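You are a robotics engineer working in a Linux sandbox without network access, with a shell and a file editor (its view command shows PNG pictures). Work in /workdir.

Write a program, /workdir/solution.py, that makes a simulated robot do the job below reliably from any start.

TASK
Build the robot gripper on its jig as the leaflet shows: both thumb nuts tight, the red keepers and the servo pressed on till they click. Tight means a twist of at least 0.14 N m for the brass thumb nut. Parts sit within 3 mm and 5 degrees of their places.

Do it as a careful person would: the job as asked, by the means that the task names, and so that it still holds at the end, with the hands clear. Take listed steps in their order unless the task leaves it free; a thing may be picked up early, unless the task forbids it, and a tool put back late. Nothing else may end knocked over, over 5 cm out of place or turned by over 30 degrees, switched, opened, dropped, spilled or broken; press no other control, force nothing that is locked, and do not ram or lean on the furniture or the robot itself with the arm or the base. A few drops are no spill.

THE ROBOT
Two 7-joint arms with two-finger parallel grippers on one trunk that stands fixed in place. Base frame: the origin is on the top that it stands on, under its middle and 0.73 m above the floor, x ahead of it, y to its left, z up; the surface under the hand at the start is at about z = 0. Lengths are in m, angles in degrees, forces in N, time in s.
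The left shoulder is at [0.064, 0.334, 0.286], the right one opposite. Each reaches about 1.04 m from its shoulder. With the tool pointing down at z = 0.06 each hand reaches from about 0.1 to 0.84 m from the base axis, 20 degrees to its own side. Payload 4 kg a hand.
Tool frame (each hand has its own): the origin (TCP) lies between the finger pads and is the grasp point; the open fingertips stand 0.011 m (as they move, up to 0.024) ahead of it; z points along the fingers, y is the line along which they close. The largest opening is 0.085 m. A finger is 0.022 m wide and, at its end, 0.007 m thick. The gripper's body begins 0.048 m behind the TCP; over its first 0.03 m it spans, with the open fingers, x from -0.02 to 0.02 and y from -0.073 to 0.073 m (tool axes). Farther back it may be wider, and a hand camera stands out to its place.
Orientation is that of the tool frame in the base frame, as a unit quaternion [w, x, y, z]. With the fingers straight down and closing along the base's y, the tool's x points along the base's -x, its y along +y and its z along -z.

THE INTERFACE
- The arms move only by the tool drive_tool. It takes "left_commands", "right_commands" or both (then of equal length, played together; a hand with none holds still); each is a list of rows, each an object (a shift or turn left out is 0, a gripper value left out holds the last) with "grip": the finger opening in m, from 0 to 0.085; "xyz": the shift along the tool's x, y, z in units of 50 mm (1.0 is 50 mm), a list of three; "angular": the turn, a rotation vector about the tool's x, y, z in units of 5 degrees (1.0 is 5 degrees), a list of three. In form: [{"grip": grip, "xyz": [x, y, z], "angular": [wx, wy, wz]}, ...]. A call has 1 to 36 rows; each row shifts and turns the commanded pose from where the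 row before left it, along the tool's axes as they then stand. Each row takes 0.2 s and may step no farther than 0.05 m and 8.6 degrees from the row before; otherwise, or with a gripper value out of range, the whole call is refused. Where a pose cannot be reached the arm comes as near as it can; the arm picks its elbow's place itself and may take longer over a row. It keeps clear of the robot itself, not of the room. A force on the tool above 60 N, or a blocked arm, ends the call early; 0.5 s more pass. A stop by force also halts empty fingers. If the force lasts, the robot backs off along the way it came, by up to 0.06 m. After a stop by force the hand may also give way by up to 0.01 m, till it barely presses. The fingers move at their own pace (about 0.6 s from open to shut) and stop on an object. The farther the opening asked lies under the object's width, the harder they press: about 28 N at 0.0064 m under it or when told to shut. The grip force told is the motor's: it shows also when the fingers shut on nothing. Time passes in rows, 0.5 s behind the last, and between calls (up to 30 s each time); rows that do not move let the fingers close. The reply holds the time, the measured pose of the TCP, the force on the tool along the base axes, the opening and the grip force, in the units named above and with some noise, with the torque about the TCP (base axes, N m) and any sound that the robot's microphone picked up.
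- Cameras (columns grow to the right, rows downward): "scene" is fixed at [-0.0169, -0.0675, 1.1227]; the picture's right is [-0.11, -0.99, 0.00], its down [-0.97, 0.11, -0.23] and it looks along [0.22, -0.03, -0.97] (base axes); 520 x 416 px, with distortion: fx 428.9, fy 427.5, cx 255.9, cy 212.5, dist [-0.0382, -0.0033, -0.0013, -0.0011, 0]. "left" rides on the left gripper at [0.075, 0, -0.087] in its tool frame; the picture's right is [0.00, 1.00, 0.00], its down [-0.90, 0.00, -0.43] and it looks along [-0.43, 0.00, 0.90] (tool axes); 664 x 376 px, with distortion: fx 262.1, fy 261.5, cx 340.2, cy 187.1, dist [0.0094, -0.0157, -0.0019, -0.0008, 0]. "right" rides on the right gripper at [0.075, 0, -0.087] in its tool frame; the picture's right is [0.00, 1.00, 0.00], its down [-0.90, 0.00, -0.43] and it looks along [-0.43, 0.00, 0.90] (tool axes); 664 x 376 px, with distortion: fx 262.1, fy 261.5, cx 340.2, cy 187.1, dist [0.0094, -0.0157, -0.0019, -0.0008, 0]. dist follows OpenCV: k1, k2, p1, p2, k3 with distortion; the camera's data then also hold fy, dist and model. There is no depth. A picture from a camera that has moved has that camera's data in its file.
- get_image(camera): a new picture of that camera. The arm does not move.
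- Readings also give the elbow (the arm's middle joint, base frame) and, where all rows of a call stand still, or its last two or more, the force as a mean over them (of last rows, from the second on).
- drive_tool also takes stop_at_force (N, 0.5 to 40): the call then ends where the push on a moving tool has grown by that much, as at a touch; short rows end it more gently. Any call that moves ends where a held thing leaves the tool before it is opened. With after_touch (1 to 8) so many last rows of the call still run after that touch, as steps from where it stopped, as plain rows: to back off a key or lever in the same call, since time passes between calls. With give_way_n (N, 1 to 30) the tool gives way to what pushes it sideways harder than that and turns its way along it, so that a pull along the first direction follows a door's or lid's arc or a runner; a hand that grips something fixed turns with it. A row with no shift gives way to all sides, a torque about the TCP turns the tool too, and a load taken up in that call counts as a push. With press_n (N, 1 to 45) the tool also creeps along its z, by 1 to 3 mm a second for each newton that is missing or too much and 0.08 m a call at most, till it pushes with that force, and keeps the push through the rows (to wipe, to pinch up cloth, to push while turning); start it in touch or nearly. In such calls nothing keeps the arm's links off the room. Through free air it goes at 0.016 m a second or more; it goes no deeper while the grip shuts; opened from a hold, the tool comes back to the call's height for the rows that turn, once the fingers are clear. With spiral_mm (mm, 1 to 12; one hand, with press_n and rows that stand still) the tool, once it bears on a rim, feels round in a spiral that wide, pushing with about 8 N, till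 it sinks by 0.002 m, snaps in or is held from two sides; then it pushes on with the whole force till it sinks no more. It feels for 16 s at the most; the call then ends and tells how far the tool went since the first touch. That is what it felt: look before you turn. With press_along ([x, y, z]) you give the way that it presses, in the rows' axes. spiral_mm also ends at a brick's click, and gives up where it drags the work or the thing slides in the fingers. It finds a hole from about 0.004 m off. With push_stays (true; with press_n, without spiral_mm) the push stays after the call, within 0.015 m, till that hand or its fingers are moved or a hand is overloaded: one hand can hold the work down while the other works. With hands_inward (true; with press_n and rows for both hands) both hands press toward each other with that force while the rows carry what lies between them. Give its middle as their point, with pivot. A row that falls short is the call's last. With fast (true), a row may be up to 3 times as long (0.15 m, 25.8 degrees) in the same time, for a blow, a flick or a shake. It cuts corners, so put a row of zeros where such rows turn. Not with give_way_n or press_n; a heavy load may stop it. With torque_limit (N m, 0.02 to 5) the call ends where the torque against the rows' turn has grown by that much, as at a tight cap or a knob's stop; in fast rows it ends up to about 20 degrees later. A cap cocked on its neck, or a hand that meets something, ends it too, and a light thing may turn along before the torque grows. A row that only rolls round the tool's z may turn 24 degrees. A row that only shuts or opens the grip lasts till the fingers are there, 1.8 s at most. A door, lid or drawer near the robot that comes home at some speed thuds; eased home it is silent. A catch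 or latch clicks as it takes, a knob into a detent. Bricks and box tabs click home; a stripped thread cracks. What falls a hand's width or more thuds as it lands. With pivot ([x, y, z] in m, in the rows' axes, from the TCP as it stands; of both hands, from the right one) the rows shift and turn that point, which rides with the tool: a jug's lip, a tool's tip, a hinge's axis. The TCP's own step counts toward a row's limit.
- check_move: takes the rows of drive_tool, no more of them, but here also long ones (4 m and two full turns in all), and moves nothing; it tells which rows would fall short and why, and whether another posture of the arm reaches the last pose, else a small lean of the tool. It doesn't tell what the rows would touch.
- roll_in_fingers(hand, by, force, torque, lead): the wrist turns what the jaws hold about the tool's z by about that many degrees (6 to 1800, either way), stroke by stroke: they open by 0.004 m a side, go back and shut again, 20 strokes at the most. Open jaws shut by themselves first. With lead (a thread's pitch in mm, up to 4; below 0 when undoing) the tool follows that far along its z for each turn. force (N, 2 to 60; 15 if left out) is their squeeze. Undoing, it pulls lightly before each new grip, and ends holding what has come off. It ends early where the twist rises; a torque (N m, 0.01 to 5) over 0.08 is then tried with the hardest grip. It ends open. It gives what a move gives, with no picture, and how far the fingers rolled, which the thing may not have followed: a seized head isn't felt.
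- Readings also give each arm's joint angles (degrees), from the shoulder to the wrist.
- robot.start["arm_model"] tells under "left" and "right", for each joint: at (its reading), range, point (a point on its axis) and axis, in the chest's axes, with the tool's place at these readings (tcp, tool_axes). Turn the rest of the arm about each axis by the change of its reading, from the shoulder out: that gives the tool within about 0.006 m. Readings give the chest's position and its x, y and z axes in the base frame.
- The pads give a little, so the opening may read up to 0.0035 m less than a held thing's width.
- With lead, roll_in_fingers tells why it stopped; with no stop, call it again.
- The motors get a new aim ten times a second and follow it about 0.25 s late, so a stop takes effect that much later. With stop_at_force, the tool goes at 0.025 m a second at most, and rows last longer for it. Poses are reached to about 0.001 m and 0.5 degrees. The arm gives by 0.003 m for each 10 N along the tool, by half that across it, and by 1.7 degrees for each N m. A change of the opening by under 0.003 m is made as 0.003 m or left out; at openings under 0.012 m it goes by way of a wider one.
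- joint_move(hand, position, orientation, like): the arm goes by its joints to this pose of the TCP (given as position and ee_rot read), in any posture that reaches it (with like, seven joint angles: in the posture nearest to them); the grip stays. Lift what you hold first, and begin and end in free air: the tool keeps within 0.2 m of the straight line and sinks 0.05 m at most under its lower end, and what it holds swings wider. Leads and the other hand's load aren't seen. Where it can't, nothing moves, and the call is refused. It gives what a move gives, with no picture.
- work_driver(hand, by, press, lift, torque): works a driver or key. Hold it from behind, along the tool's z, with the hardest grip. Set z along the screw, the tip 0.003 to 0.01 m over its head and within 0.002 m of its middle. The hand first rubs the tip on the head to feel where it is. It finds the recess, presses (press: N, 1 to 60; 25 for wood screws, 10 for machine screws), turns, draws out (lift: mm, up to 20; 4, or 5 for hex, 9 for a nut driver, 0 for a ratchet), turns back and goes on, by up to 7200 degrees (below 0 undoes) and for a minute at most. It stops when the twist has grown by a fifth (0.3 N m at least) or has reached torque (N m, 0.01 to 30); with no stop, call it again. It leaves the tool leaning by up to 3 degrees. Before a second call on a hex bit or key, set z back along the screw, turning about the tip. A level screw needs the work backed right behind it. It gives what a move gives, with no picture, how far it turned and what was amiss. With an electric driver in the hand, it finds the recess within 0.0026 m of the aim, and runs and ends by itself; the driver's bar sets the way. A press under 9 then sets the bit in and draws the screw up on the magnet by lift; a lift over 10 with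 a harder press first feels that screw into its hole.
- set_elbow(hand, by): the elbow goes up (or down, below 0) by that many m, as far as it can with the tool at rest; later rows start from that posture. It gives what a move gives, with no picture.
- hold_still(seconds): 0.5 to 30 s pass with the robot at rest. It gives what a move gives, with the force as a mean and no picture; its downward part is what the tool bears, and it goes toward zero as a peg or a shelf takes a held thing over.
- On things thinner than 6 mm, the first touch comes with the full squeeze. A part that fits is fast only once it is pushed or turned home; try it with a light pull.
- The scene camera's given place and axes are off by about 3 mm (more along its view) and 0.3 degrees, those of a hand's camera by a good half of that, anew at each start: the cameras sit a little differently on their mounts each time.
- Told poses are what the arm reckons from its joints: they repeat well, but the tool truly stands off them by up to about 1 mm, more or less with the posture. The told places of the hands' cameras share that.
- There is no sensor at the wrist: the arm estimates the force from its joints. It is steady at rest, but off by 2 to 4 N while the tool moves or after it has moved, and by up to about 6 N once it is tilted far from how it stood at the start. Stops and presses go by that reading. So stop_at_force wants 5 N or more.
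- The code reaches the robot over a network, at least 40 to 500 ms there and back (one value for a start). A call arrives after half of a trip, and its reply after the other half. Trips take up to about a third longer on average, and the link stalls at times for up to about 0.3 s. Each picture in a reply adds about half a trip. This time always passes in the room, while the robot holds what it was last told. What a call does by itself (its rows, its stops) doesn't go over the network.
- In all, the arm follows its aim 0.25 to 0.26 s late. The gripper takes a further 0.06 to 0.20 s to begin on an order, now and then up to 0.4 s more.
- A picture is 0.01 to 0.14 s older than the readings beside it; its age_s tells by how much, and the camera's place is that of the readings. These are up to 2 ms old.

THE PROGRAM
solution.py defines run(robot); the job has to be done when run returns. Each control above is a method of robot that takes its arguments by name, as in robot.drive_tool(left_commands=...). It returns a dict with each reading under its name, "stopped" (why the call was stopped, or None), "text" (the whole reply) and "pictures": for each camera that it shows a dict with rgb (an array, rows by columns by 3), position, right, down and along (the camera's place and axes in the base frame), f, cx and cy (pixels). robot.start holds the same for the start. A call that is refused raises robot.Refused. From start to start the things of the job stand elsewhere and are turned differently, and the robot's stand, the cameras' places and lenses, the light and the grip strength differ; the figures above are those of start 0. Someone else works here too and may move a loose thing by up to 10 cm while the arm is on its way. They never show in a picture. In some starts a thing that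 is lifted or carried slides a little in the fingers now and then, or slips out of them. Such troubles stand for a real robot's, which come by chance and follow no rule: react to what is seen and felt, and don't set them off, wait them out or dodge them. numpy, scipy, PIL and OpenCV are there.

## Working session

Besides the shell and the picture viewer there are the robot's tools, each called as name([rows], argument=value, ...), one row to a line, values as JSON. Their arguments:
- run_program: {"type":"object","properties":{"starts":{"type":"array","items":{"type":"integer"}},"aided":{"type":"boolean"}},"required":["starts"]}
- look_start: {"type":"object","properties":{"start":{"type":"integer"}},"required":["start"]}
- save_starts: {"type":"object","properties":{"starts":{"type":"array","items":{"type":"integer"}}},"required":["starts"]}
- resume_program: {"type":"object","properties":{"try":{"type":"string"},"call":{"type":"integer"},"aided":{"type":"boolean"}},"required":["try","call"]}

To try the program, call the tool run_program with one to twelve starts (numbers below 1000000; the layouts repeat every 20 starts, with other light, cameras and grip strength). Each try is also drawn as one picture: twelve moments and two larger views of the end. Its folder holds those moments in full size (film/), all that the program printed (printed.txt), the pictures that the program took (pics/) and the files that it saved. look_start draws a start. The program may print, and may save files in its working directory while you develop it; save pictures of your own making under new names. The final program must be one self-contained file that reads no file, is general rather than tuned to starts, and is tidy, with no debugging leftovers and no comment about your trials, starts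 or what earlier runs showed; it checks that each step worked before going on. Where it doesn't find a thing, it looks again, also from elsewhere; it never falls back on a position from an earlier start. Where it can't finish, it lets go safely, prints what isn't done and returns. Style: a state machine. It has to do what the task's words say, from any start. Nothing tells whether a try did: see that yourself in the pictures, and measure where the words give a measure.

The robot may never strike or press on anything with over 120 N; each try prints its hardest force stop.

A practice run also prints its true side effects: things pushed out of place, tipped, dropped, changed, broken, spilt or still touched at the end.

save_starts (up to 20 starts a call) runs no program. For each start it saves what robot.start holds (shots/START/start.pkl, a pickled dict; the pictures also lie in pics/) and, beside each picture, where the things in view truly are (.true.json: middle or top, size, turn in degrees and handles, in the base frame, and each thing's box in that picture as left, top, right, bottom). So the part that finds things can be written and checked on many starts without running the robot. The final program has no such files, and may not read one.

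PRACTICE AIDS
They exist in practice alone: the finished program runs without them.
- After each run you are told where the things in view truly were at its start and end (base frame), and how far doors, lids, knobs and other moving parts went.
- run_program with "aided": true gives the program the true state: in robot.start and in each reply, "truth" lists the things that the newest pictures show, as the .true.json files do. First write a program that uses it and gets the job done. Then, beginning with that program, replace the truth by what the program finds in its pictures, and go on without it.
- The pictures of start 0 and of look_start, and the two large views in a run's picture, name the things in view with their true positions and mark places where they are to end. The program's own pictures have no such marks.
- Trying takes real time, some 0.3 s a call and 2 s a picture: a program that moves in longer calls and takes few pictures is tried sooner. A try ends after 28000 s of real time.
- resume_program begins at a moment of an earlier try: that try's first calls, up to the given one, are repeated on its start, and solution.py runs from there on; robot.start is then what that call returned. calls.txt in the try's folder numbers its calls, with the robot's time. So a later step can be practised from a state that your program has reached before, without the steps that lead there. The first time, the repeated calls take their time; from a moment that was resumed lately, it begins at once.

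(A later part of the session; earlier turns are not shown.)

View /workdir/view/a.png

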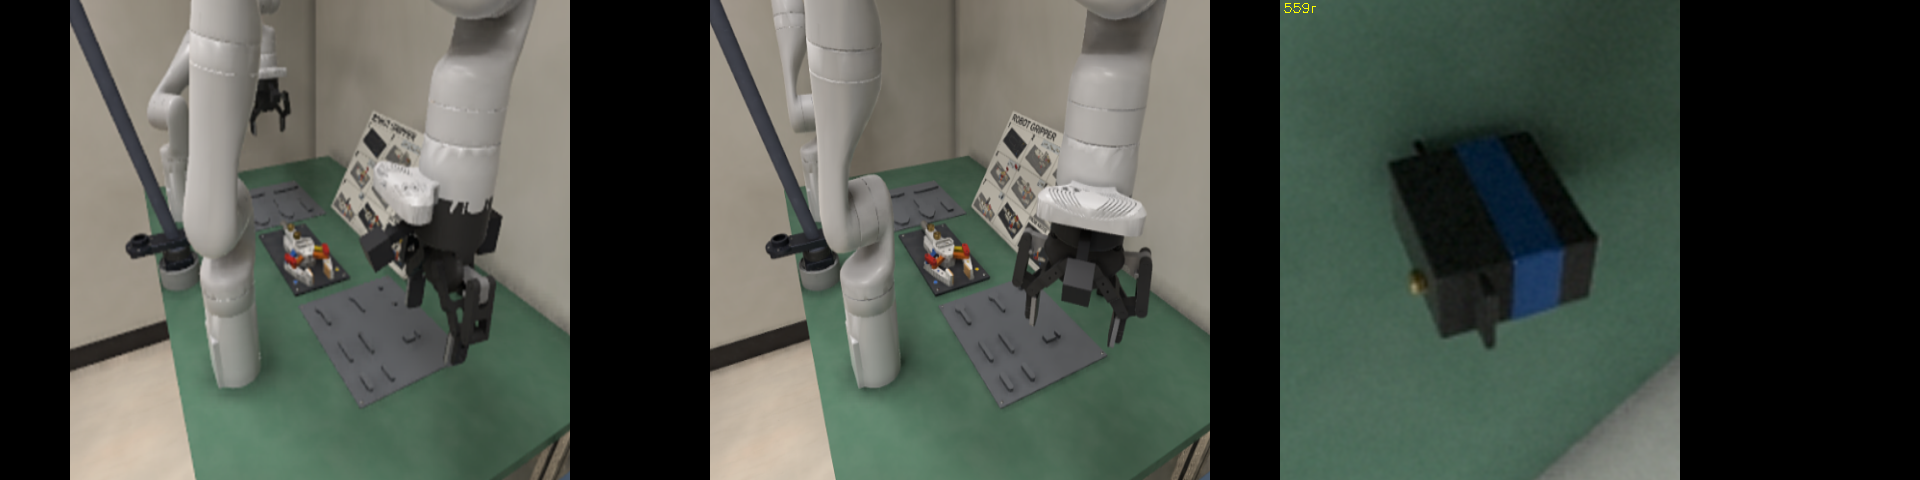

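```bash
cd /workdir; ls; ls runs | tail -30; wc -l src/*.py
```

```text
dev
pics
runs
shots
solution.py
src
start0
view
016_start17
016_start18
016_start2
016_start4
016_start5
016_start7
016_start9
017_start10
017_start16
017_start18
017_start19
017_start2
017_start3
017_start4
017_start5
017_start6
017_start7
017_start9
018_start20
018_start21
018_start23
018_start26
018_start28
018_start30
018_start31
018_start32
018_start33
018_start34
018_start35
018_start37
   104 src/a_geometry.py
   200 src/b_shapes.py
    55 src/c0_gripper.py
   143 src/c1_parts.py
   115 src/c2_kinds.py
   263 src/d_vision.py
   203 src/e_search.py
   166 src/f_arm.py
   178 src/g_workplace.py
   295 src/h_planner.py
   338 src/i_machine.py
  2060 total
```

```bash
cd /workdir; cat src/f_arm.py src/g_workplace.py
```

```text
# ---------------------------------------------------------------- the arms

class Interrupted(Exception):
    """A move ended early, or fell short, where that was not meant to happen."""


class NoWay(Interrupted):
    """A move was not begun, since the arm cannot get there or not without touching something."""


class Arm:
    """One arm with its hand and camera."""
    UPPER_ARM, FOREARM, HAND = 421.0, 314.0, 309.5
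    NEWTONS_PER_MM = 2.4

    def __init__(self, robot, side, readings):
        self.robot, self.side, self.readings = robot, side, readings
        self.sign = 1 if side == "left" else -1
        points = robot.start["arm_model"][side]["point"]
        self.shoulder = 1000 * np.add(robot.start["chest position"], [*points[0][:2], points[1][2]])
        self.camera_error, self.easing, self.clicked = np.eye(4), [], False

    def read(self, name):
        return np.array(self.readings[f"{self.side}_{name}"], float)

    @property
    def tool(self):
        return pose(1000 * self.read("position"), Rotation.from_quat(np.roll(self.read("ee_rot"), -1)).as_matrix())

    @property
    def opening(self):
        return float(np.clip(1000 * self.read("opening"), 0, WIDEST))

    @property
    def grips(self):
        return self.opening > 2 and self.read("gripper_force") > 3

    def call(self, control, **arguments):
        reply = getattr(self.robot, control)(**arguments)
        self.readings.update(reply)
        self.clicked |= any(sound in str(reply.get("heard")) for sound in ("snap", "click"))
        return reply

    def look(self):
        return View(self.robot.get_image(camera=self.side)["pictures"][self.side], self)

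    def handy(self, points, within):
        """Whether points lie so near the middle of the arm's reach."""
        return np.abs(np.linalg.norm((points - self.shoulder)[..., :2], axis=-1) - 475) < within

    def links(self, position, direction):
        """The upper arm and the forearm, with the elbow up, for a tool at this place."""
        span = position - self.HAND * direction - self.shoulder
        reach, along = np.clip(np.linalg.norm(span), 150, self.UPPER_ARM + self.FOREARM - 1), unit(span)
        out = (self.UPPER_ARM ** 2 - self.FOREARM ** 2 + reach ** 2) / (2 * reach)
        upper = along * out + unit(Z - along * along[2]) * np.sqrt(self.UPPER_ARM ** 2 - out ** 2)
        return upper, span - upper

    def roll(self, tool):
        """The angle of the last joint."""
        hinge = unit(np.cross(self.links(tool[:3, 3], tool[:3, 2])[1], tool[:3, 2]))
        return -bearing((-hinge @ tool[:3, 1], hinge @ tool[:3, 0]))

    def with_roll(self, position, direction, roll):
        y = -turn(direction, roll) @ unit(np.cross(self.links(position, direction)[1], direction))
        return pose(position, np.column_stack([np.cross(y, direction), y, direction]))

    def strain(self, tool):
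        """Zero for an easy pose, more toward the ends of the joints, infinite beyond them."""
        upper, fore = self.links(tool[:3, 3], tool[:3, 2])
        reach, bend = np.linalg.norm(upper + fore), angle(fore, tool[:3, 2])
        spare = np.array([(reach - 249) / 40, (715 - reach) / 60, (112 - bend) / 10, (bend - 12) / 10,
                          (166 - abs(self.roll(tool))) / 40])
        return np.inf if spare.min() < 0 else 3 * float(np.sum(np.maximum(1 - spare, 0) ** 2))

    def arc(self, start, goal, step, tucks):
        """Poses that swing the wrist round the shoulder and roll the hand the way its joint allows.

        `tucks` tells for either end whether to go by way of an upright hand at a middling reach.
        """
        def polar(tool):
            span = tool[:3, 3] - self.HAND * tool[:3, 2] - self.shoulder
            return np.array([np.hypot(*span[:2]), bearing(span), tool[2, 3], self.roll(tool), *tool[:3, 2]])

        first, last, rolled = polar(start), polar(goal), self.sign * self.read("joint angles")[6]
        first[3] = rolled + wrap(first[3] - rolled)
        tucked = [np.array([np.clip(end[0], 300, 380), *end[1:4], *-Z]) for end in itertools.compress((first, last), tucks)]
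        stations, path = [first], []
        for a, b in zip([first] + tucked, tucked + [last]):
            out, swing, rise, roll = (b - a)[:4]
            length = np.linalg.norm([out, np.radians(swing) * max(a[0], b[0]), rise])
            count = int(max(length, 6 * np.hypot(roll - swing, angle(a[4:], b[4:]))) / step) + 1
            stations += list(np.linspace(a, b, count + 1)[1:])
        for radius, heading, height, roll, *direction in stations:
            position = self.shoulder + turn(Z, heading) @ X * radius + self.HAND * unit(direction)
            path.append(self.with_roll(np.append(position[:2], height), unit(direction), roll))
        return path

    def rows(self, path, step, swing=8.4):
        rows, now = [], self.tool
        for goal in path:
            start, count = now, int(max(np.divide(gap(now, goal), (step, swing)))) + 1
            for i in range(1, count + 1):
                change, now = inverse(now) @ blend(start, goal, i / count), blend(start, goal, i / count)
                rows.append({"xyz": (change[:3, 3] / 50).tolist(),
                             "angular": (turn_vector(change[:3, :3]) / 5).tolist()})
        return rows

    def drive(self, rows, **limits):
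        """Plays rows, after taking off any push that the last move has left on."""
        rows, self.easing = self.easing + rows, []
        for first in range(0, len(rows), 36):
            reply = self.call("drive_tool", **{f"{self.side}_commands": rows[first:first + 36]}, **limits)
            if reply["stopped"]:
                break
        return reply

    def can_follow(self, path):
        corners = [path[i] for i in np.unique(np.linspace(0, len(path) - 1, 30).round().astype(int))]
        reply = self.robot.check_move(**{f"{self.side}_commands": self.rows(corners, 2000, 360)})
        return "fall short" not in reply["text"]

    def raise_elbow(self):
        """Tells whether the elbow has gone anywhere."""
        before = self.read("elbow")
        self.call("set_elbow", hand=self.side, by=0.3)
        return np.linalg.norm(self.read("elbow") - before) > 0.01

    def move(self, *path, step=49, opening=None):
        """Goes through free air along these poses, after setting the jaws if an opening is given."""
        jaws = [] if opening is None or abs(opening - self.opening) < 1 else [{"grip": opening / 1000}]
        reply = self.drive(jaws + self.rows(path, step) + [{}])
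        if reply["stopped"] or (path and max(gap(self.tool, path[-1])) > 8):
            raise Interrupted(reply["stopped"] or "the arm fell short")

    def settle(self, goal, point=(0, 0, 20)):
        """Goes to a pose close by, and corrects for as long as that brings the tool nearer."""
        for _ in range(3):
            self.move(goal, step=20)
            distance, twist = gap(self.tool, goal, point)
            if distance < 0.35 and twist < 0.4:
                break

    def feel(self, goal, force, step=5):
        """Goes slowly toward a pose, till something pushes back; tells how far short it stopped."""
        way = unit(goal[:3, 3] - self.tool[:3, 3])
        stopped = self.drive(self.rows([goal], step), stop_at_force=force)["stopped"]
        short = float(way @ (goal[:3, 3] - self.tool[:3, 3]))
        if short > 1 and not stopped:
            self.easing = self.rows([shifted(self.tool, -short * way)], 20) + [{}]
        return short

    def push(self, force, rows, **options):
        """Plays rows while pressing straight down."""
        reply = self.drive(rows, press_n=force, press_along=(-self.tool[2, :3]).tolist(), **options)
        self.easing = self.rows([shifted(self.tool, force / self.NEWTONS_PER_MM * Z)], 20) + [{}]
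        return reply

    def grip(self, opening):
        self.drive([{"grip": opening / 1000}, {}])

    def parking(self):
        position = self.shoulder * [1, 1, 0] + turn(Z, 60 * self.sign) @ [360, 0, 260]
        return self.with_roll(position, -Z, np.clip(self.roll(self.tool), -130, 130))


# ---------------------------------------------------------------- the workplace

class Workplace:
    """What is known of the table and of everything on it."""
    SURE, FAIR = 0.52, 0.33

    def __init__(self, shoulders):
        self.parts = [Part(kind, seat) for kind, seat in leaflet_steps()]
        self.jig = Body(Shape(jig_solids(), 1, 2))
        self.trays, self.rests = Body(Shape(tray_solids(), 2, 3)), Body(Shape(rest_solids(), 1, 3))
        self.leaflet = Body(Shape(leaflet_solids(), 6, 12))
        posts = [Solid(circle(x, y, 55), 0, z + 60, "grey") for x, y, z in shoulders]
        self.trunk = Body(Shape(posts + [Solid(circle(0, 0, 58), 0, 600, "grey")], 8, 12), np.eye(4))
        self.wall = Body(Shape([Solid(rectangle(-10, 0, -1000, 1000), 0, 500, "grey")], 10, 25))
        self.table = None

    def next_part(self):
        return next((part for part in self.parts if not part.fixed), None)

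    def loose(self):
        return [part for part in self.parts if part.pose is not None and not part.mounted]

    def missing(self):
        return [part for part in self.parts if part.pose is None]

    def lacks(self, kind):
        return [part for part in self.missing() if part.kind is kind]

    def bodies(self, but=()):
        bodies = [self.jig, self.trays, self.rests, self.leaflet, self.trunk, self.wall] + self.parts
        return [body for body in bodies if body.pose is not None and body not in but]

    def cloud(self, but=(), near=None):
        """Points on all that the hand may not touch; low ones only where they lie near a point."""
        points = np.vstack([body.cloud for body in self.bodies(but)])
        points = points[points[:, 2] > 1]
        if near is not None:
            points = points[np.linalg.norm(points[:, :2] - near[:2], axis=1) < np.clip(5 * points[:, 2], 130, 400)]
        return points

    def screens(self, point, but=()):
        """The bodies that may hide something at this point from a camera."""
        return [body for body in self.parts + [self.rests, self.leaflet] if body.pose is not None and body not in but
                and np.linalg.norm(body.centre - point) < body.shape.radius + 70]

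    def neighbours(self, body, within, but):
        """The loose parts that lie within some distance of a body, as seen from above, the nearest first."""
        outline = cKDTree(body.cloud[:, :2])
        distances = {part: outline.query(part.cloud[:, :2], distance_upper_bound=within)[0].min()
                     for part in self.loose() if part is not but}
        return sorted((part for part in distances if distances[part] < within), key=distances.get)

    def find_bench(self, views):
        """Finds the jig with its trays, the leaflet and the wall, and calibrates the cameras on the way."""
        table, plates = TableMap(views), jig_solids()[:1] + tray_solids()
        found = table.locate([plate.rings[0] for plate in plates])
        if found is None:
            return False
        bench = Body(Shape(jig_solids() + tray_solids(), 2, 3))
        bench.pose = Fit(bench.shape, shifted(found, 8 * Z), views, slack=(9, 9, 1e-3, 1e-3, 1e-3, 3),
                         reaches=(12, 8, 5, 3)).pose
        if min(calibrate(bench, views), calibrate(bench, views)) < 4:
            return False
        self.jig.pose = self.trays.pose = self.rests.pose = bench.pose
        self.table, self.wall.pose = table, pose((table.spots[:, 0].max(), 0, 0))
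        found = table.locate([rectangle(-96, 96, -210, 210)])
        if found is not None:
            guess = found @ flat_pose(0, 0, 0, 0 if found[:3, 0] @ found[:3, 3] > 0 else 180) @ pose((-96, 0, 0))
            self.leaflet.pose = Fit(self.leaflet.shape, guess, views, slack=(4, 4, 1e-3, 1e-3, 1e-3, 1)).pose
        return True

    def find_parts(self, views):
        """Looks for the missing parts in what the known ones leave unexplained."""
        kinds, doubtful = dict.fromkeys(part.kind for part in self.missing()), []
        for upright in (True, False):
            for kind in kinds:
                patches = [blob for view in views if self.lacks(kind)
                           for blob in blobs(kind, view, self.unexplained(view)) if self.on_table(blob[2])]
                for _, view, middle, radius in sorted(patches, key=lambda blob: blob[0])[:30]:
                    if self.lacks(kind) and all(np.linalg.norm(part.centre - middle) > 12 for part in self.loose()):
                        ups = kind.ups[:1] if upright else kind.ups[1:]
                        fit = sighting(kind, views, view, middle, radius, ups, self.screens(middle))
                        if fit and fit.score > self.SURE and tilt(kind.facing(fit.pose)) < 50:
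                            self.claim(kind, fit)
                        elif fit and fit.score > self.FAIR:
                            doubtful.append((tilt(kind.facing(fit.pose)) / 2000 - fit.score, kind, fit))
        for _, kind, fit in sorted(doubtful, key=lambda item: item[0]):
            self.claim(kind, fit)

    def unexplained(self, view):
        hulls = [body.cloud for body in self.parts + [self.leaflet] if body.pose is not None]
        hulls += [np.vstack([np.insert(post.rings[0], 2, z, 1) for z in (0, 0.6 * view.eye[2, 3])])
                  for post in self.trunk.shape.solids]
        return view.open & ndimage.binary_erosion(view.beside(hulls), iterations=2)

    def on_table(self, point):
        return np.all((point[:2] > self.table.spots.min(0)[:2]) & (point[:2] < self.table.spots.max(0)[:2]))

    def claim(self, kind, fit):
        """Gives a missing part the pose of a fit, unless no part could lie there. A new one comes from its rest."""
        shape, rests = kind.shape, self.rests.cloud
        inner = apply(fit.pose, shape.face_points[:200] - 2 * shape.face_normals[:200])
        taken = any(body.shape.contains(apply(inverse(body.pose), inner)).mean() > 0.1
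                    for body in self.screens(inner.mean(0)))
        lacking = self.lacks(kind)
        if lacking and not taken and fit.in_sight > 0.5 and -6 < apply(fit.pose, shape.corners)[:, 2].min() < 65:
            if lacking[0].former is None:
                lacking[0].former = pose(rests[np.linalg.norm(rests - inner.mean(0), axis=1).argmin()])
            lacking[0].found_at(self.rested(keyed(kind, fit)).pose)
            lacking[0].score = fit.score  # DEV

    def rested(self, fit):
        """The part of a fit laid level on what is under it, where it can stand so and that suits the pictures."""
        shape, centre = fit.shape, apply(fit.pose, fit.shape.centre)
        up = max(np.vstack([fit.pose[:3, :3].T, -fit.pose[:3, :3].T]), key=lambda axis: axis[2])
        level = turned(fit.pose, turn_between(up, Z), centre)
        points = apply(level, shape.face_points)
        sole = points[points[:, 2] < points[:, 2].min() + 0.3]
        if cv2.pointPolygonTest(cv2.convexHull(np.float32(sole[:, :2])), centre[:2], True) < -1.5:
            return fit
        under = apply(inverse(self.jig.pose), sole)[:, :2]
        floor = max([body.pose[2, 3] + solid.z1 for body in (self.jig, self.trays, self.rests)
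                     for solid in body.shape.solids if solid.covers(under).mean() > 0.2], default=0)
        sight = centre - np.mean([view.eye[:3, 3] for view in fit.views], axis=0)
        level = shifted(level, sight / sight[2] * (floor - points[:, 2].min()))
        props = np.vstack([body.cloud for body in (self.jig, self.trays, *fit.others)])
        propped = cKDTree(props[props[:, 2] > floor + 1.5]).query(apply(fit.pose, shape.cloud))[0].min() < 3.5
        if np.abs(apply(level, shape.corners) - apply(fit.pose, shape.corners)).max() < 3 + 120 / shape.radius:
            flat = Fit(shape, level, fit.views, fit.others, (5, 5, 1e-3, 1e-3, 1e-3, 5), None, (4, 3, 2, 1.5), 300)
            if flat.score > fit.score - (0.04 if propped else 0.1):
                return flat
        return fit

    def refit(self, part, views):
        """Measures a part anew in close views; it counts as missing if they do not show it there."""
        fit = Fit(part.shape, part.pose, views, self.screens(part.centre, [part]), (6, 6, 6, 20, 20, 20),
                  reaches=(12, 8, 5, 3, 2, 1.5))
        fit = polished(part.kind, fit)
        part.score = fit.score  # DEV
        if fit.score > 0.42 and fit.in_sight > 0.5:
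            part.found_at(self.rested(keyed(part.kind, fit)).pose)
        else:
            part.lose()

    def refit_seated(self, part, seat, view):
        """Measures how high and how level a part stands on its pins; tells whether the view shows it there."""
        part.pose = shifted(seat, (0 if part.driven else part.kind.standing) * Z)
        fit = Fit(part.shape, part.pose, [view], self.screens(part.centre, [part]), (0.3, 0.3, 5, 3, 3, 0.5),
                  reaches=(12, 8, 5, 3, 2, 1.5))
        log('inspect', part.kind.name, fit.score, apply(fit.pose, part.shape.centre) - apply(seat, part.shape.centre), turn_vector(fit.pose[:3, :3] @ seat[:3, :3].T), true_of(part))  # DEV
        part.pose = keyed(part.kind, fit).pose
        return fit.score > 0.42 and part.rise_over(seat) < part.kind.standing + SEATED

    def refresh(self, views, but=()):
        """Forgets the loose parts that the views show to be gone from their places."""
        for part in self.loose():
            near = best_views(part.shape, part.pose, views)
            if part not in but and near and near[0].scale_at(part.centre) > 0.7:
                fit = Fit(part.shape, part.pose, near, self.screens(part.centre, [part]), (3, 3, 3, 3, 3, 3), most=200)
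                if fit.in_sight > 0.75 and fit.score < 0.25:
                    log('gone', part.kind.name, part.centre, fit.score, fit.in_sight)  # DEV
                    part.lose()

    def jig_in(self, view):
        """The jig's pose as one close view shows it, which takes in the arm's small error at that place."""
        fit = Fit(self.assembly(), self.jig.pose, [view], self.loose(), (2, 2, 1.5, 0.1, 0.1, 0.3), most=2500)
        log('  jig', fit.edges, fit.pose[:3, 3] - self.jig.pose[:3, 3], turn_vector(fit.pose[:3, :3] @ self.jig.pose[:3, :3].T))  # DEV
        return fit.pose

    def assembly(self):
        """The jig with what is mounted on it, as one shape."""
        solids = jig_solids()
        for part in self.parts:
            if part.fixed:
                solids += [solid.moved(part.seat) for solid in part.shape.solids]
        return Shape(solids, 0.8, 2)
```

```bash
cd /workdir; cat src/h_planner.py
```

```text
# ---------------------------------------------------------------- planning

RELEASE_GAP = 2.5
CROWDED = 70
TOO_DEAR = 100
APPROACH_GAPS = ((6.0, 0.0), (3.5, 1.0), (2.2, 4.0))


def backed(tool, by=60):
    """A pose drawn back along the fingers; the hand comes and goes that way."""
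    return tool @ pose((0, 0, -by))


class Hold:
    """A way to have a part between the jaws: the tool's pose in the part's frame, fingertips at the grip."""

    def __init__(self, kind, point, y, z, cost):
        self.kind, self.cost, self.tips = kind, cost, pose(point, np.column_stack([np.cross(y, z), y, z]))

    def contact(self):
        """The width between the pads, its middle, and the depth from which both pads touch."""
        shape = self.kind.shape
        x, y, z = apply(inverse(self.tips), np.vstack([shape.face_points, shape.points])).T
        between = (np.abs(x) < 11) & (np.abs(y) < WIDEST / 2) & (z < 4) & (z > -34)
        y, z = y[between], z[between]
        return np.ptp(y), (y.max() + y.min()) / 2, max(z[y > y.max() - 0.5].min(), z[y < y.min() + 0.5].min())

    @property
    def width(self):
        return self.contact[0]

    def tool(self, depth=0.0):
        return self.tips @ pose((0, self.contact[1], depth - fingertip(min(self.width, WIDEST))))

    def room(self, frame, play, cloud):
        """How deep the fingers can go round the part at this pose, with this play on each side."""
        if self.width + 2 * play > WIDEST:
            return -np.inf
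        boxes = gripper_boxes(self.width + 2 * play, self.width + 1)
        return min(headroom(frame @ self.tool(), padded(boxes, 1.3), cloud),
                   headroom(shifted(frame @ self.tool(), 500 * Z), boxes, apply(frame, self.kind.shape.cloud) + 500 * Z))


def square_holds(kind):
    """Holds from above with the pads flat on the part, fit for mounting it."""
    for point, line, cost in kind.grips:
        for y, pitch in itertools.product((line, -line), (0,) if kind.round else (0, -10, 10, -20, 20)):
            if cost < 5:
                yield Hold(kind, point, y, turn(y, pitch) @ -Z, cost + abs(pitch) / 4)


def any_holds(kind, up):
    """Holds of all sorts on a part that lies with `up` upward, good enough for moving it."""
    for point, line, cost in kind.grips:
        for y in (line, -line):
            slope, x = 90 - angle(y, up), unit(np.cross(y, up))
            rises = {slope if abs(slope - rise) < 6 else rise for rise in (slope, 0, -12, 12)} if abs(slope) < 55 else ()
            for rise, pitch, aside in itertools.product(rises, range(-60, 61, 10), (0, -6, 6)):
                closing = turn(x, rise - slope) @ y
                z = turn(closing, pitch) @ turn(x, rise) @ -up
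                yield Hold(kind, point + aside * np.cross(closing, z), closing, z,
                           cost + abs(pitch) / 15 + abs(slope - rise) / 5 + abs(aside) / 8)


class Plan:
    """Which arm takes a part how, and the pose that the part is to get."""

    def __init__(self, arm, part, hold, depth, play, target, mounting, cost):
        self.arm, self.part, self.target, self.mounting, self.cost = arm, part, target, mounting, cost
        self.hold, self.width, self.opening = hold.tool(depth), hold.width, hold.width + 2 * play
        self.origin, self.misses = part.pose, 0

    @property
    def pick(self):
        return self.part.pose @ self.hold


class Planner:
    """Finds holds, free places and paths that keep the hand clear of everything."""

    def __init__(self, place, arms):
        self.place, self.arms, self.failures = place, arms, []

    def burden(self, arm, tool):
        """The cost of an arm's pose; it grows near the rest of the robot and where things have gone wrong before."""
        cost = arm.strain(tool) / 2
        if np.isfinite(cost):
            cost += arm.strain(backed(tool)) / 2
            wrist = apply(tool, (0, 0, -arm.HAND))[:2]
            cost += max(0, 260 - np.hypot(*wrist), 290 - np.hypot(*(wrist - arm.shoulder[:2] * [1, -1]))) / 15
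            cost += 4 * sum(other is arm and np.linalg.norm((tool - failed)[:3, 3]) < 12 and gap(tool, failed)[1] < 14
                            for other, failed in self.failures)
        return cost

    def effort(self, arm, tool):
        """The cost of bringing an arm to a pose."""
        cost = self.burden(arm, tool)
        if np.isfinite(cost):
            cost += gap(arm.tool, tool)[0] / 400 + abs(arm.roll(tool) - arm.roll(arm.tool)) / 150
        return cost

    def plan_for(self, part):
        """A plan to mount a part, or else to move it, or what is in its way, to a free spot."""
        place = self.place
        seated = Body(part.shape, place.jig.pose @ part.seat)
        plan = next(filter(None, map(self.moving, place.neighbours(seated, 24, part))), None)
        if plan is None and not place.neighbours(seated, 3, part):
            plan = self.mounting(part)
        if plan is None:
            crowd = place.neighbours(seated, CROWDED, part) + place.neighbours(part, CROWDED, part)
            culprits = (other for other in crowd if self.mounting(part, [other]))
            others = itertools.chain(culprits, [part], crowd, place.neighbours(seated, 2 * CROWDED, part))
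            plan = next(filter(None, map(self.moving, others)), None)
        return plan

    @staticmethod
    def bite(hold, frame, cloud, most, least):
        """The best depth and play for taking a part, with their cost; None if the fingers find no room."""
        for play, cost in APPROACH_GAPS:
            depth = min(most, hold.room(frame, play, cloud))
            if depth >= hold.contact[2] + least:
                yield cost + 1.2 * max(0, hold.contact[2] + 7 - depth), depth, play
                if depth >= most:
                    break

    def seat_room(self, part, hold, seat, cloud):
        turns = part.kind.likenesses[:12:2] if part.kind.round else [np.eye(4)]
        play = 4.5 if part.kind.round else RELEASE_GAP
        return min(hold.room(seat @ spin, play, cloud) for spin in turns)

    def can_mount(self, plan):
        """Whether the hand finds room at the seat with the part as it now lies between the jaws."""
        tool, boxes = plan.target @ plan.hold, gripper_boxes(plan.width + 2 * RELEASE_GAP, plan.width)
        room = headroom(tool, padded(boxes, -0.5), self.place.cloud([plan.part], tool[:3, 3]))
        log('  room', room, plan.arm.strain(tool))  # DEV
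        return room > -1 and angle(tool[:3, 2], -Z) < 35

    def mounting(self, part, but=()):
        """A plan that takes a part straight to its seat, or None."""
        place, kind = self.place, part.kind
        seat = place.jig.pose @ part.seat
        here, there = place.cloud([part, *but], part.centre), place.cloud([part, *but], seat[:3, 3])
        options, best = [], None
        for hold, arm in itertools.product(square_holds(kind), self.arms):
            pick = part.pose @ hold.tool()
            cost = hold.cost + self.effort(arm, pick) if pick[2, 2] < -0.75 else np.inf
            targets = [seat @ likeness for likeness in kind.likenesses if likeness[2, 2] > 0 and cost < np.inf]
            options += [(cost + self.burden(arm, target @ hold.tool()) * 2
                         + abs(arm.roll(target @ hold.tool()) - (60 if kind.round else arm.roll(pick))) / 150,
                         hold, arm, target) for target in targets]
        for cost, hold, arm, target in sorted(options, key=lambda option: option[0])[:200]:
            if cost >= (best.cost if best else 14):
                break
            most = min(8, hold.tips[2, 3] - 1.2, self.seat_room(part, hold, target, there))
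            for extra, depth, play in self.bite(hold, part.pose, here, most, 4.5):
                if cost + extra < (best.cost if best else 14):
                    best = Plan(arm, part, hold, depth, play, target, True, cost + extra)
        return best

    def moving(self, part):
        """A plan that lays a part down on a free spot, nearer to upright if that can be done, or None."""
        options = sorted(((hold.cost + self.laying(part.kind, hold.tool(hold.contact[2] + 3), hold.width)[0], hold)
                          for hold in any_holds(part.kind, part.pose[2, :3])), key=lambda option: option[0])
        plans = list(filter(None, (self.taking(arm, part, options) for arm in self.arms)))
        for plan in plans:
            cost, plan.target = next(self.free_spots(plan), (np.inf, None))
            plan.cost += cost
        return min((plan for plan in plans if plan.cost < np.inf), key=lambda plan: plan.cost, default=None)

    def taking(self, arm, part, options):
        """The best plan of one arm among these holds, which come in the order of their least possible costs."""
        here, best, limit = self.place.cloud([part], part.centre), None, TOO_DEAR
        for least, hold in options:
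            effort = self.effort(arm, part.pose @ hold.tool()) if least < limit else np.inf
            for extra, depth, play in self.bite(hold, part.pose, here, 4, 3) if least + effort < limit else ():
                for less in (0, 1.5, 3):
                    cost = (hold.cost + effort + extra + 1.2 * less
                            + self.laying(part.kind, hold.tool(depth - less), hold.width)[0])
                    if cost < limit and depth - less >= hold.contact[2] + 3:
                        best, limit = Plan(arm, part, hold, depth - less, play, None, False, cost), cost
        return best

    @staticmethod
    def laying(kind, hold, width):
        """The cost and the pose, over the origin, at which a part so held is best let go on the table."""
        boxes = padded(gripper_boxes(min(width + 2 * RELEASE_GAP, WIDEST), min(width, WIDEST)), 1)
        hand, back, options = apply(hold, box_corners(boxes)).reshape(-1, 3), -hold[:3, 2], []
        for up in (Z * np.copysign(1, back[2]), Y * np.copysign(1, back[1])):
            slant = angle(up, back)
            leans = np.arange(0, min(slant, min(45 - kind.lean, 12) if up[1] else kind.lean) + 1e-3, 3)
            tops = (np.outer(np.cos(np.radians(leans)), up)
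                    + np.outer(np.sin(np.radians(leans)), unit(back - up * (up @ back))))
            lowest = (kind.shape.corners @ tops.T).min(0)
            falls = np.maximum(0.3, lowest - (hand @ tops.T).min(0))
            costs = (angle(up, Z) / 3 + leans / 8 + ((slant - leans) / 30) ** 2
                     + np.where(falls <= 2.5, falls, TOO_DEAR + 4 * falls))
            options += zip(costs, tops, falls - lowest)
        cost, top, height = min(options, key=lambda option: option[0])
        return cost, pose(np.append(-lying(top)[:2] @ kind.shape.centre, height), lying(top))

    def free_spots(self, plan):
        """Poses for a part on the bare table with their costs, the handiest first and no two alike."""
        place, table = self.place, self.place.table
        arm, part, hold, width = plan.arm, plan.part, plan.hold, plan.width
        lay = self.laying(part.kind, hold, width)[1]
        cloud, free = place.cloud([part]), table.bare.copy()
        free[table.cells(cloud)] = False
        clearance, elbow_room = ndimage.distance_transform_edt(free) * table.CELL, table.distances(cloud[cloud[:, 2] > 70])
        wanted = place.next_part()
        if wanted is not part and wanted.pose is not None:
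            needed = np.vstack([wanted.cloud, apply(place.jig.pose @ wanted.seat, wanted.shape.cloud)])
            clearance = np.minimum(clearance, table.distances(needed) + 10 - CROWDED)
        spots = thinned(table.spots, 12)
        seat = apply(place.jig.pose @ part.seat, part.shape.centre)
        spots = spots[arm.handy(spots, 260) & (elbow_room[table.cells(spots)] > 100)]
        handy = np.any([other.handy(spots, 175) & other.handy(seat, 190) for other in self.arms], axis=0)
        shared = np.all([other.handy(spots, 175) for other in self.arms], axis=0) & (wanted is not part)
        drawbacks = (np.linalg.norm(spots - part.centre, axis=1) / 150 + np.linalg.norm(spots - seat, axis=1) / 400
                     + 15 * ~handy + 1.5 * shared + np.maximum(170 - elbow_room[table.cells(spots)], 0) / 30)
        for left in part.places_left + [plan.origin] * (tilt(lay) > tilt(plan.origin) - 45):
            drawbacks += np.maximum(100 - np.linalg.norm(spots - apply(left, part.shape.centre), axis=1), 0) / 15
        footprint, options = thinned(apply(lay, part.shape.cloud) * [1, 1, 0], 6), []
        for yaw in range(0, 360, 15):
            frame = flat_pose(0, 0, 0, yaw) @ lay
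            room = clearance[table.cells(spots[:, None] + footprint @ turn(Z, yaw).T)].min(1)
            costs = drawbacks + gap(frame, part.pose)[1] / 90 + np.maximum(30 - room, 0) / 6
            order = np.argsort(costs + 99 * (room < 16))[:np.sum(room >= 16)]
            for i in order[np.sort(np.unique(np.round(spots[order] / 48), axis=0, return_index=True)[1])][:80]:
                target = shifted(frame, spots[i])
                options.append((costs[i] + 2 * self.burden(arm, target @ hold), target))
        boxes, offered = gripper_boxes(min(width + 16, WIDEST), width), []
        for cost, target in sorted(options, key=lambda option: option[0]):
            lifted = shifted(target @ hold, 500 * Z)
            if (cost < np.inf and all(max(gap(target, other)) > 55 for other in offered)
                    and headroom(lifted, padded(boxes, 4), cloud + 500 * Z) > 0
                    and headroom(lifted, padded(boxes, 20), cloud[cloud[:, 2] > 70] + 500 * Z) > 0):
                offered.append(target)
                yield cost, target

    def lookouts(self, plan):
        """Two stops (arm, pose and opening of the jaws) from which to see a part; the last is over its grip."""
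        cloud, hover = self.place.cloud(near=plan.part.centre), backed(plan.pick)

        def clear(tool, opening):
            return headroom(tool, padded(gripper_boxes(opening), 6), cloud) > 8 and plan.arm.strain(tool) < 4

        opening = WIDEST if clear(hover, WIDEST) else plan.opening
        asides = sorted((hover @ pose((0, y, -20)) for y in (-65, 65)), key=lambda tool: gap(tool, plan.arm.tool)[0])
        asides += [hover @ pose((-60, 0, -30)), backed(hover)]
        tools = [tool for tool in asides if clear(tool, opening)][:1] + [hover]
        return [(plan.arm, tool, opening) for tool in tools]

    def vantages(self, point):
        """Three stops of one arm, well apart, that look down on a point and what lies round it."""
        cloud, boxes, options, stops = self.place.cloud(), padded(gripper_boxes(WIDEST), 12), [], []
        for yaw, back, aside in itertools.product(range(0, 360, 30), range(-70, 171, 80), range(-120, 121, 60)):
            tool = pose((*point[:2], 170), tool_down(yaw)) @ pose((back, aside, 0))
            options += [(self.effort(arm, tool) + np.hypot(back - 10, aside) / 60, arm, tool) for arm in self.arms]
        for cost, arm, tool in sorted(options, key=lambda option: option[0]):
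            if (cost < np.inf and len(stops) < 3 and headroom(tool, boxes, cloud) > 20
                    and all(arm is other and gap(tool, taken)[0] > 70 for other, taken, _ in stops)):
                stops.append((arm, tool, WIDEST))
        return stops

    def overhead(self, part):
        """The handiest arm and pose with the fingers straight down over a mounted part."""
        seat = self.place.jig.pose @ part.seat
        position = apply(seat, part.shape.centre * [1, 1, 0]) + (part.shape.high[2] + 46) * Z
        yaws = bearing(seat[:3, 0]) + np.arange(0, 360, 15 if part.kind.round else 90)
        options = [(arm, pose(position, tool_down(yaw))) for arm in self.arms for yaw in yaws]
        return min(options, key=lambda option: self.effort(*option))

    def routes(self, arm, goal, opening, load):
        """Clear paths to a pose for the hand and the part in it, the lowest and most direct first, no two alike."""
        start, cloud = arm.tool, self.place.cloud([load])
        boxes = gripper_boxes(max(opening, arm.opening), min(opening, arm.opening))
        if load:
            corners = apply(inverse(start) @ load.pose, load.shape.corners)
            boxes = np.vstack([boxes, [[corners.min(0), corners.max(0)]]])
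        cloud = np.vstack([thinned(cloud[cloud[:, 2] < 14], 9), cloud[cloud[:, 2] >= 14]])
        low = (0, 45, 55, 65, 80) if load or gap(start, goal)[0] < 100 else ()
        lowest = dict.fromkeys(itertools.product((False, True), repeat=2), 0)
        arc = functools.lru_cache(functools.partial(arm.arc, start, goal))
        options = itertools.product(low + (95, 115, 140, 180, 230, 280), lowest)
        for height, tucks in sorted(options, key=lambda option: option[0] + 100 * sum(option[1])):
            poses = [shifted(tool, (max(0, height - tool[2, 3]) - 4) * Z) for tool in arc(16, tucks)]
            margins = [min(1 + 2 * min(i, len(poses) - 1 - i), 9) for i in range(len(poses))]
            if height >= lowest[tucks] and all(headroom(tool, padded(boxes, margin), cloud) > 0
                                               for tool, margin in zip(poses, margins)):
                path = [shifted(tool, max(0, height - tool[2, 3]) * Z) for tool in arc(47, tucks)]
                yield path[int(start[2, 3] >= height):] + [goal] * int(goal[2, 3] < height)
                lowest[tucks] = max(height + 60, 140)
```

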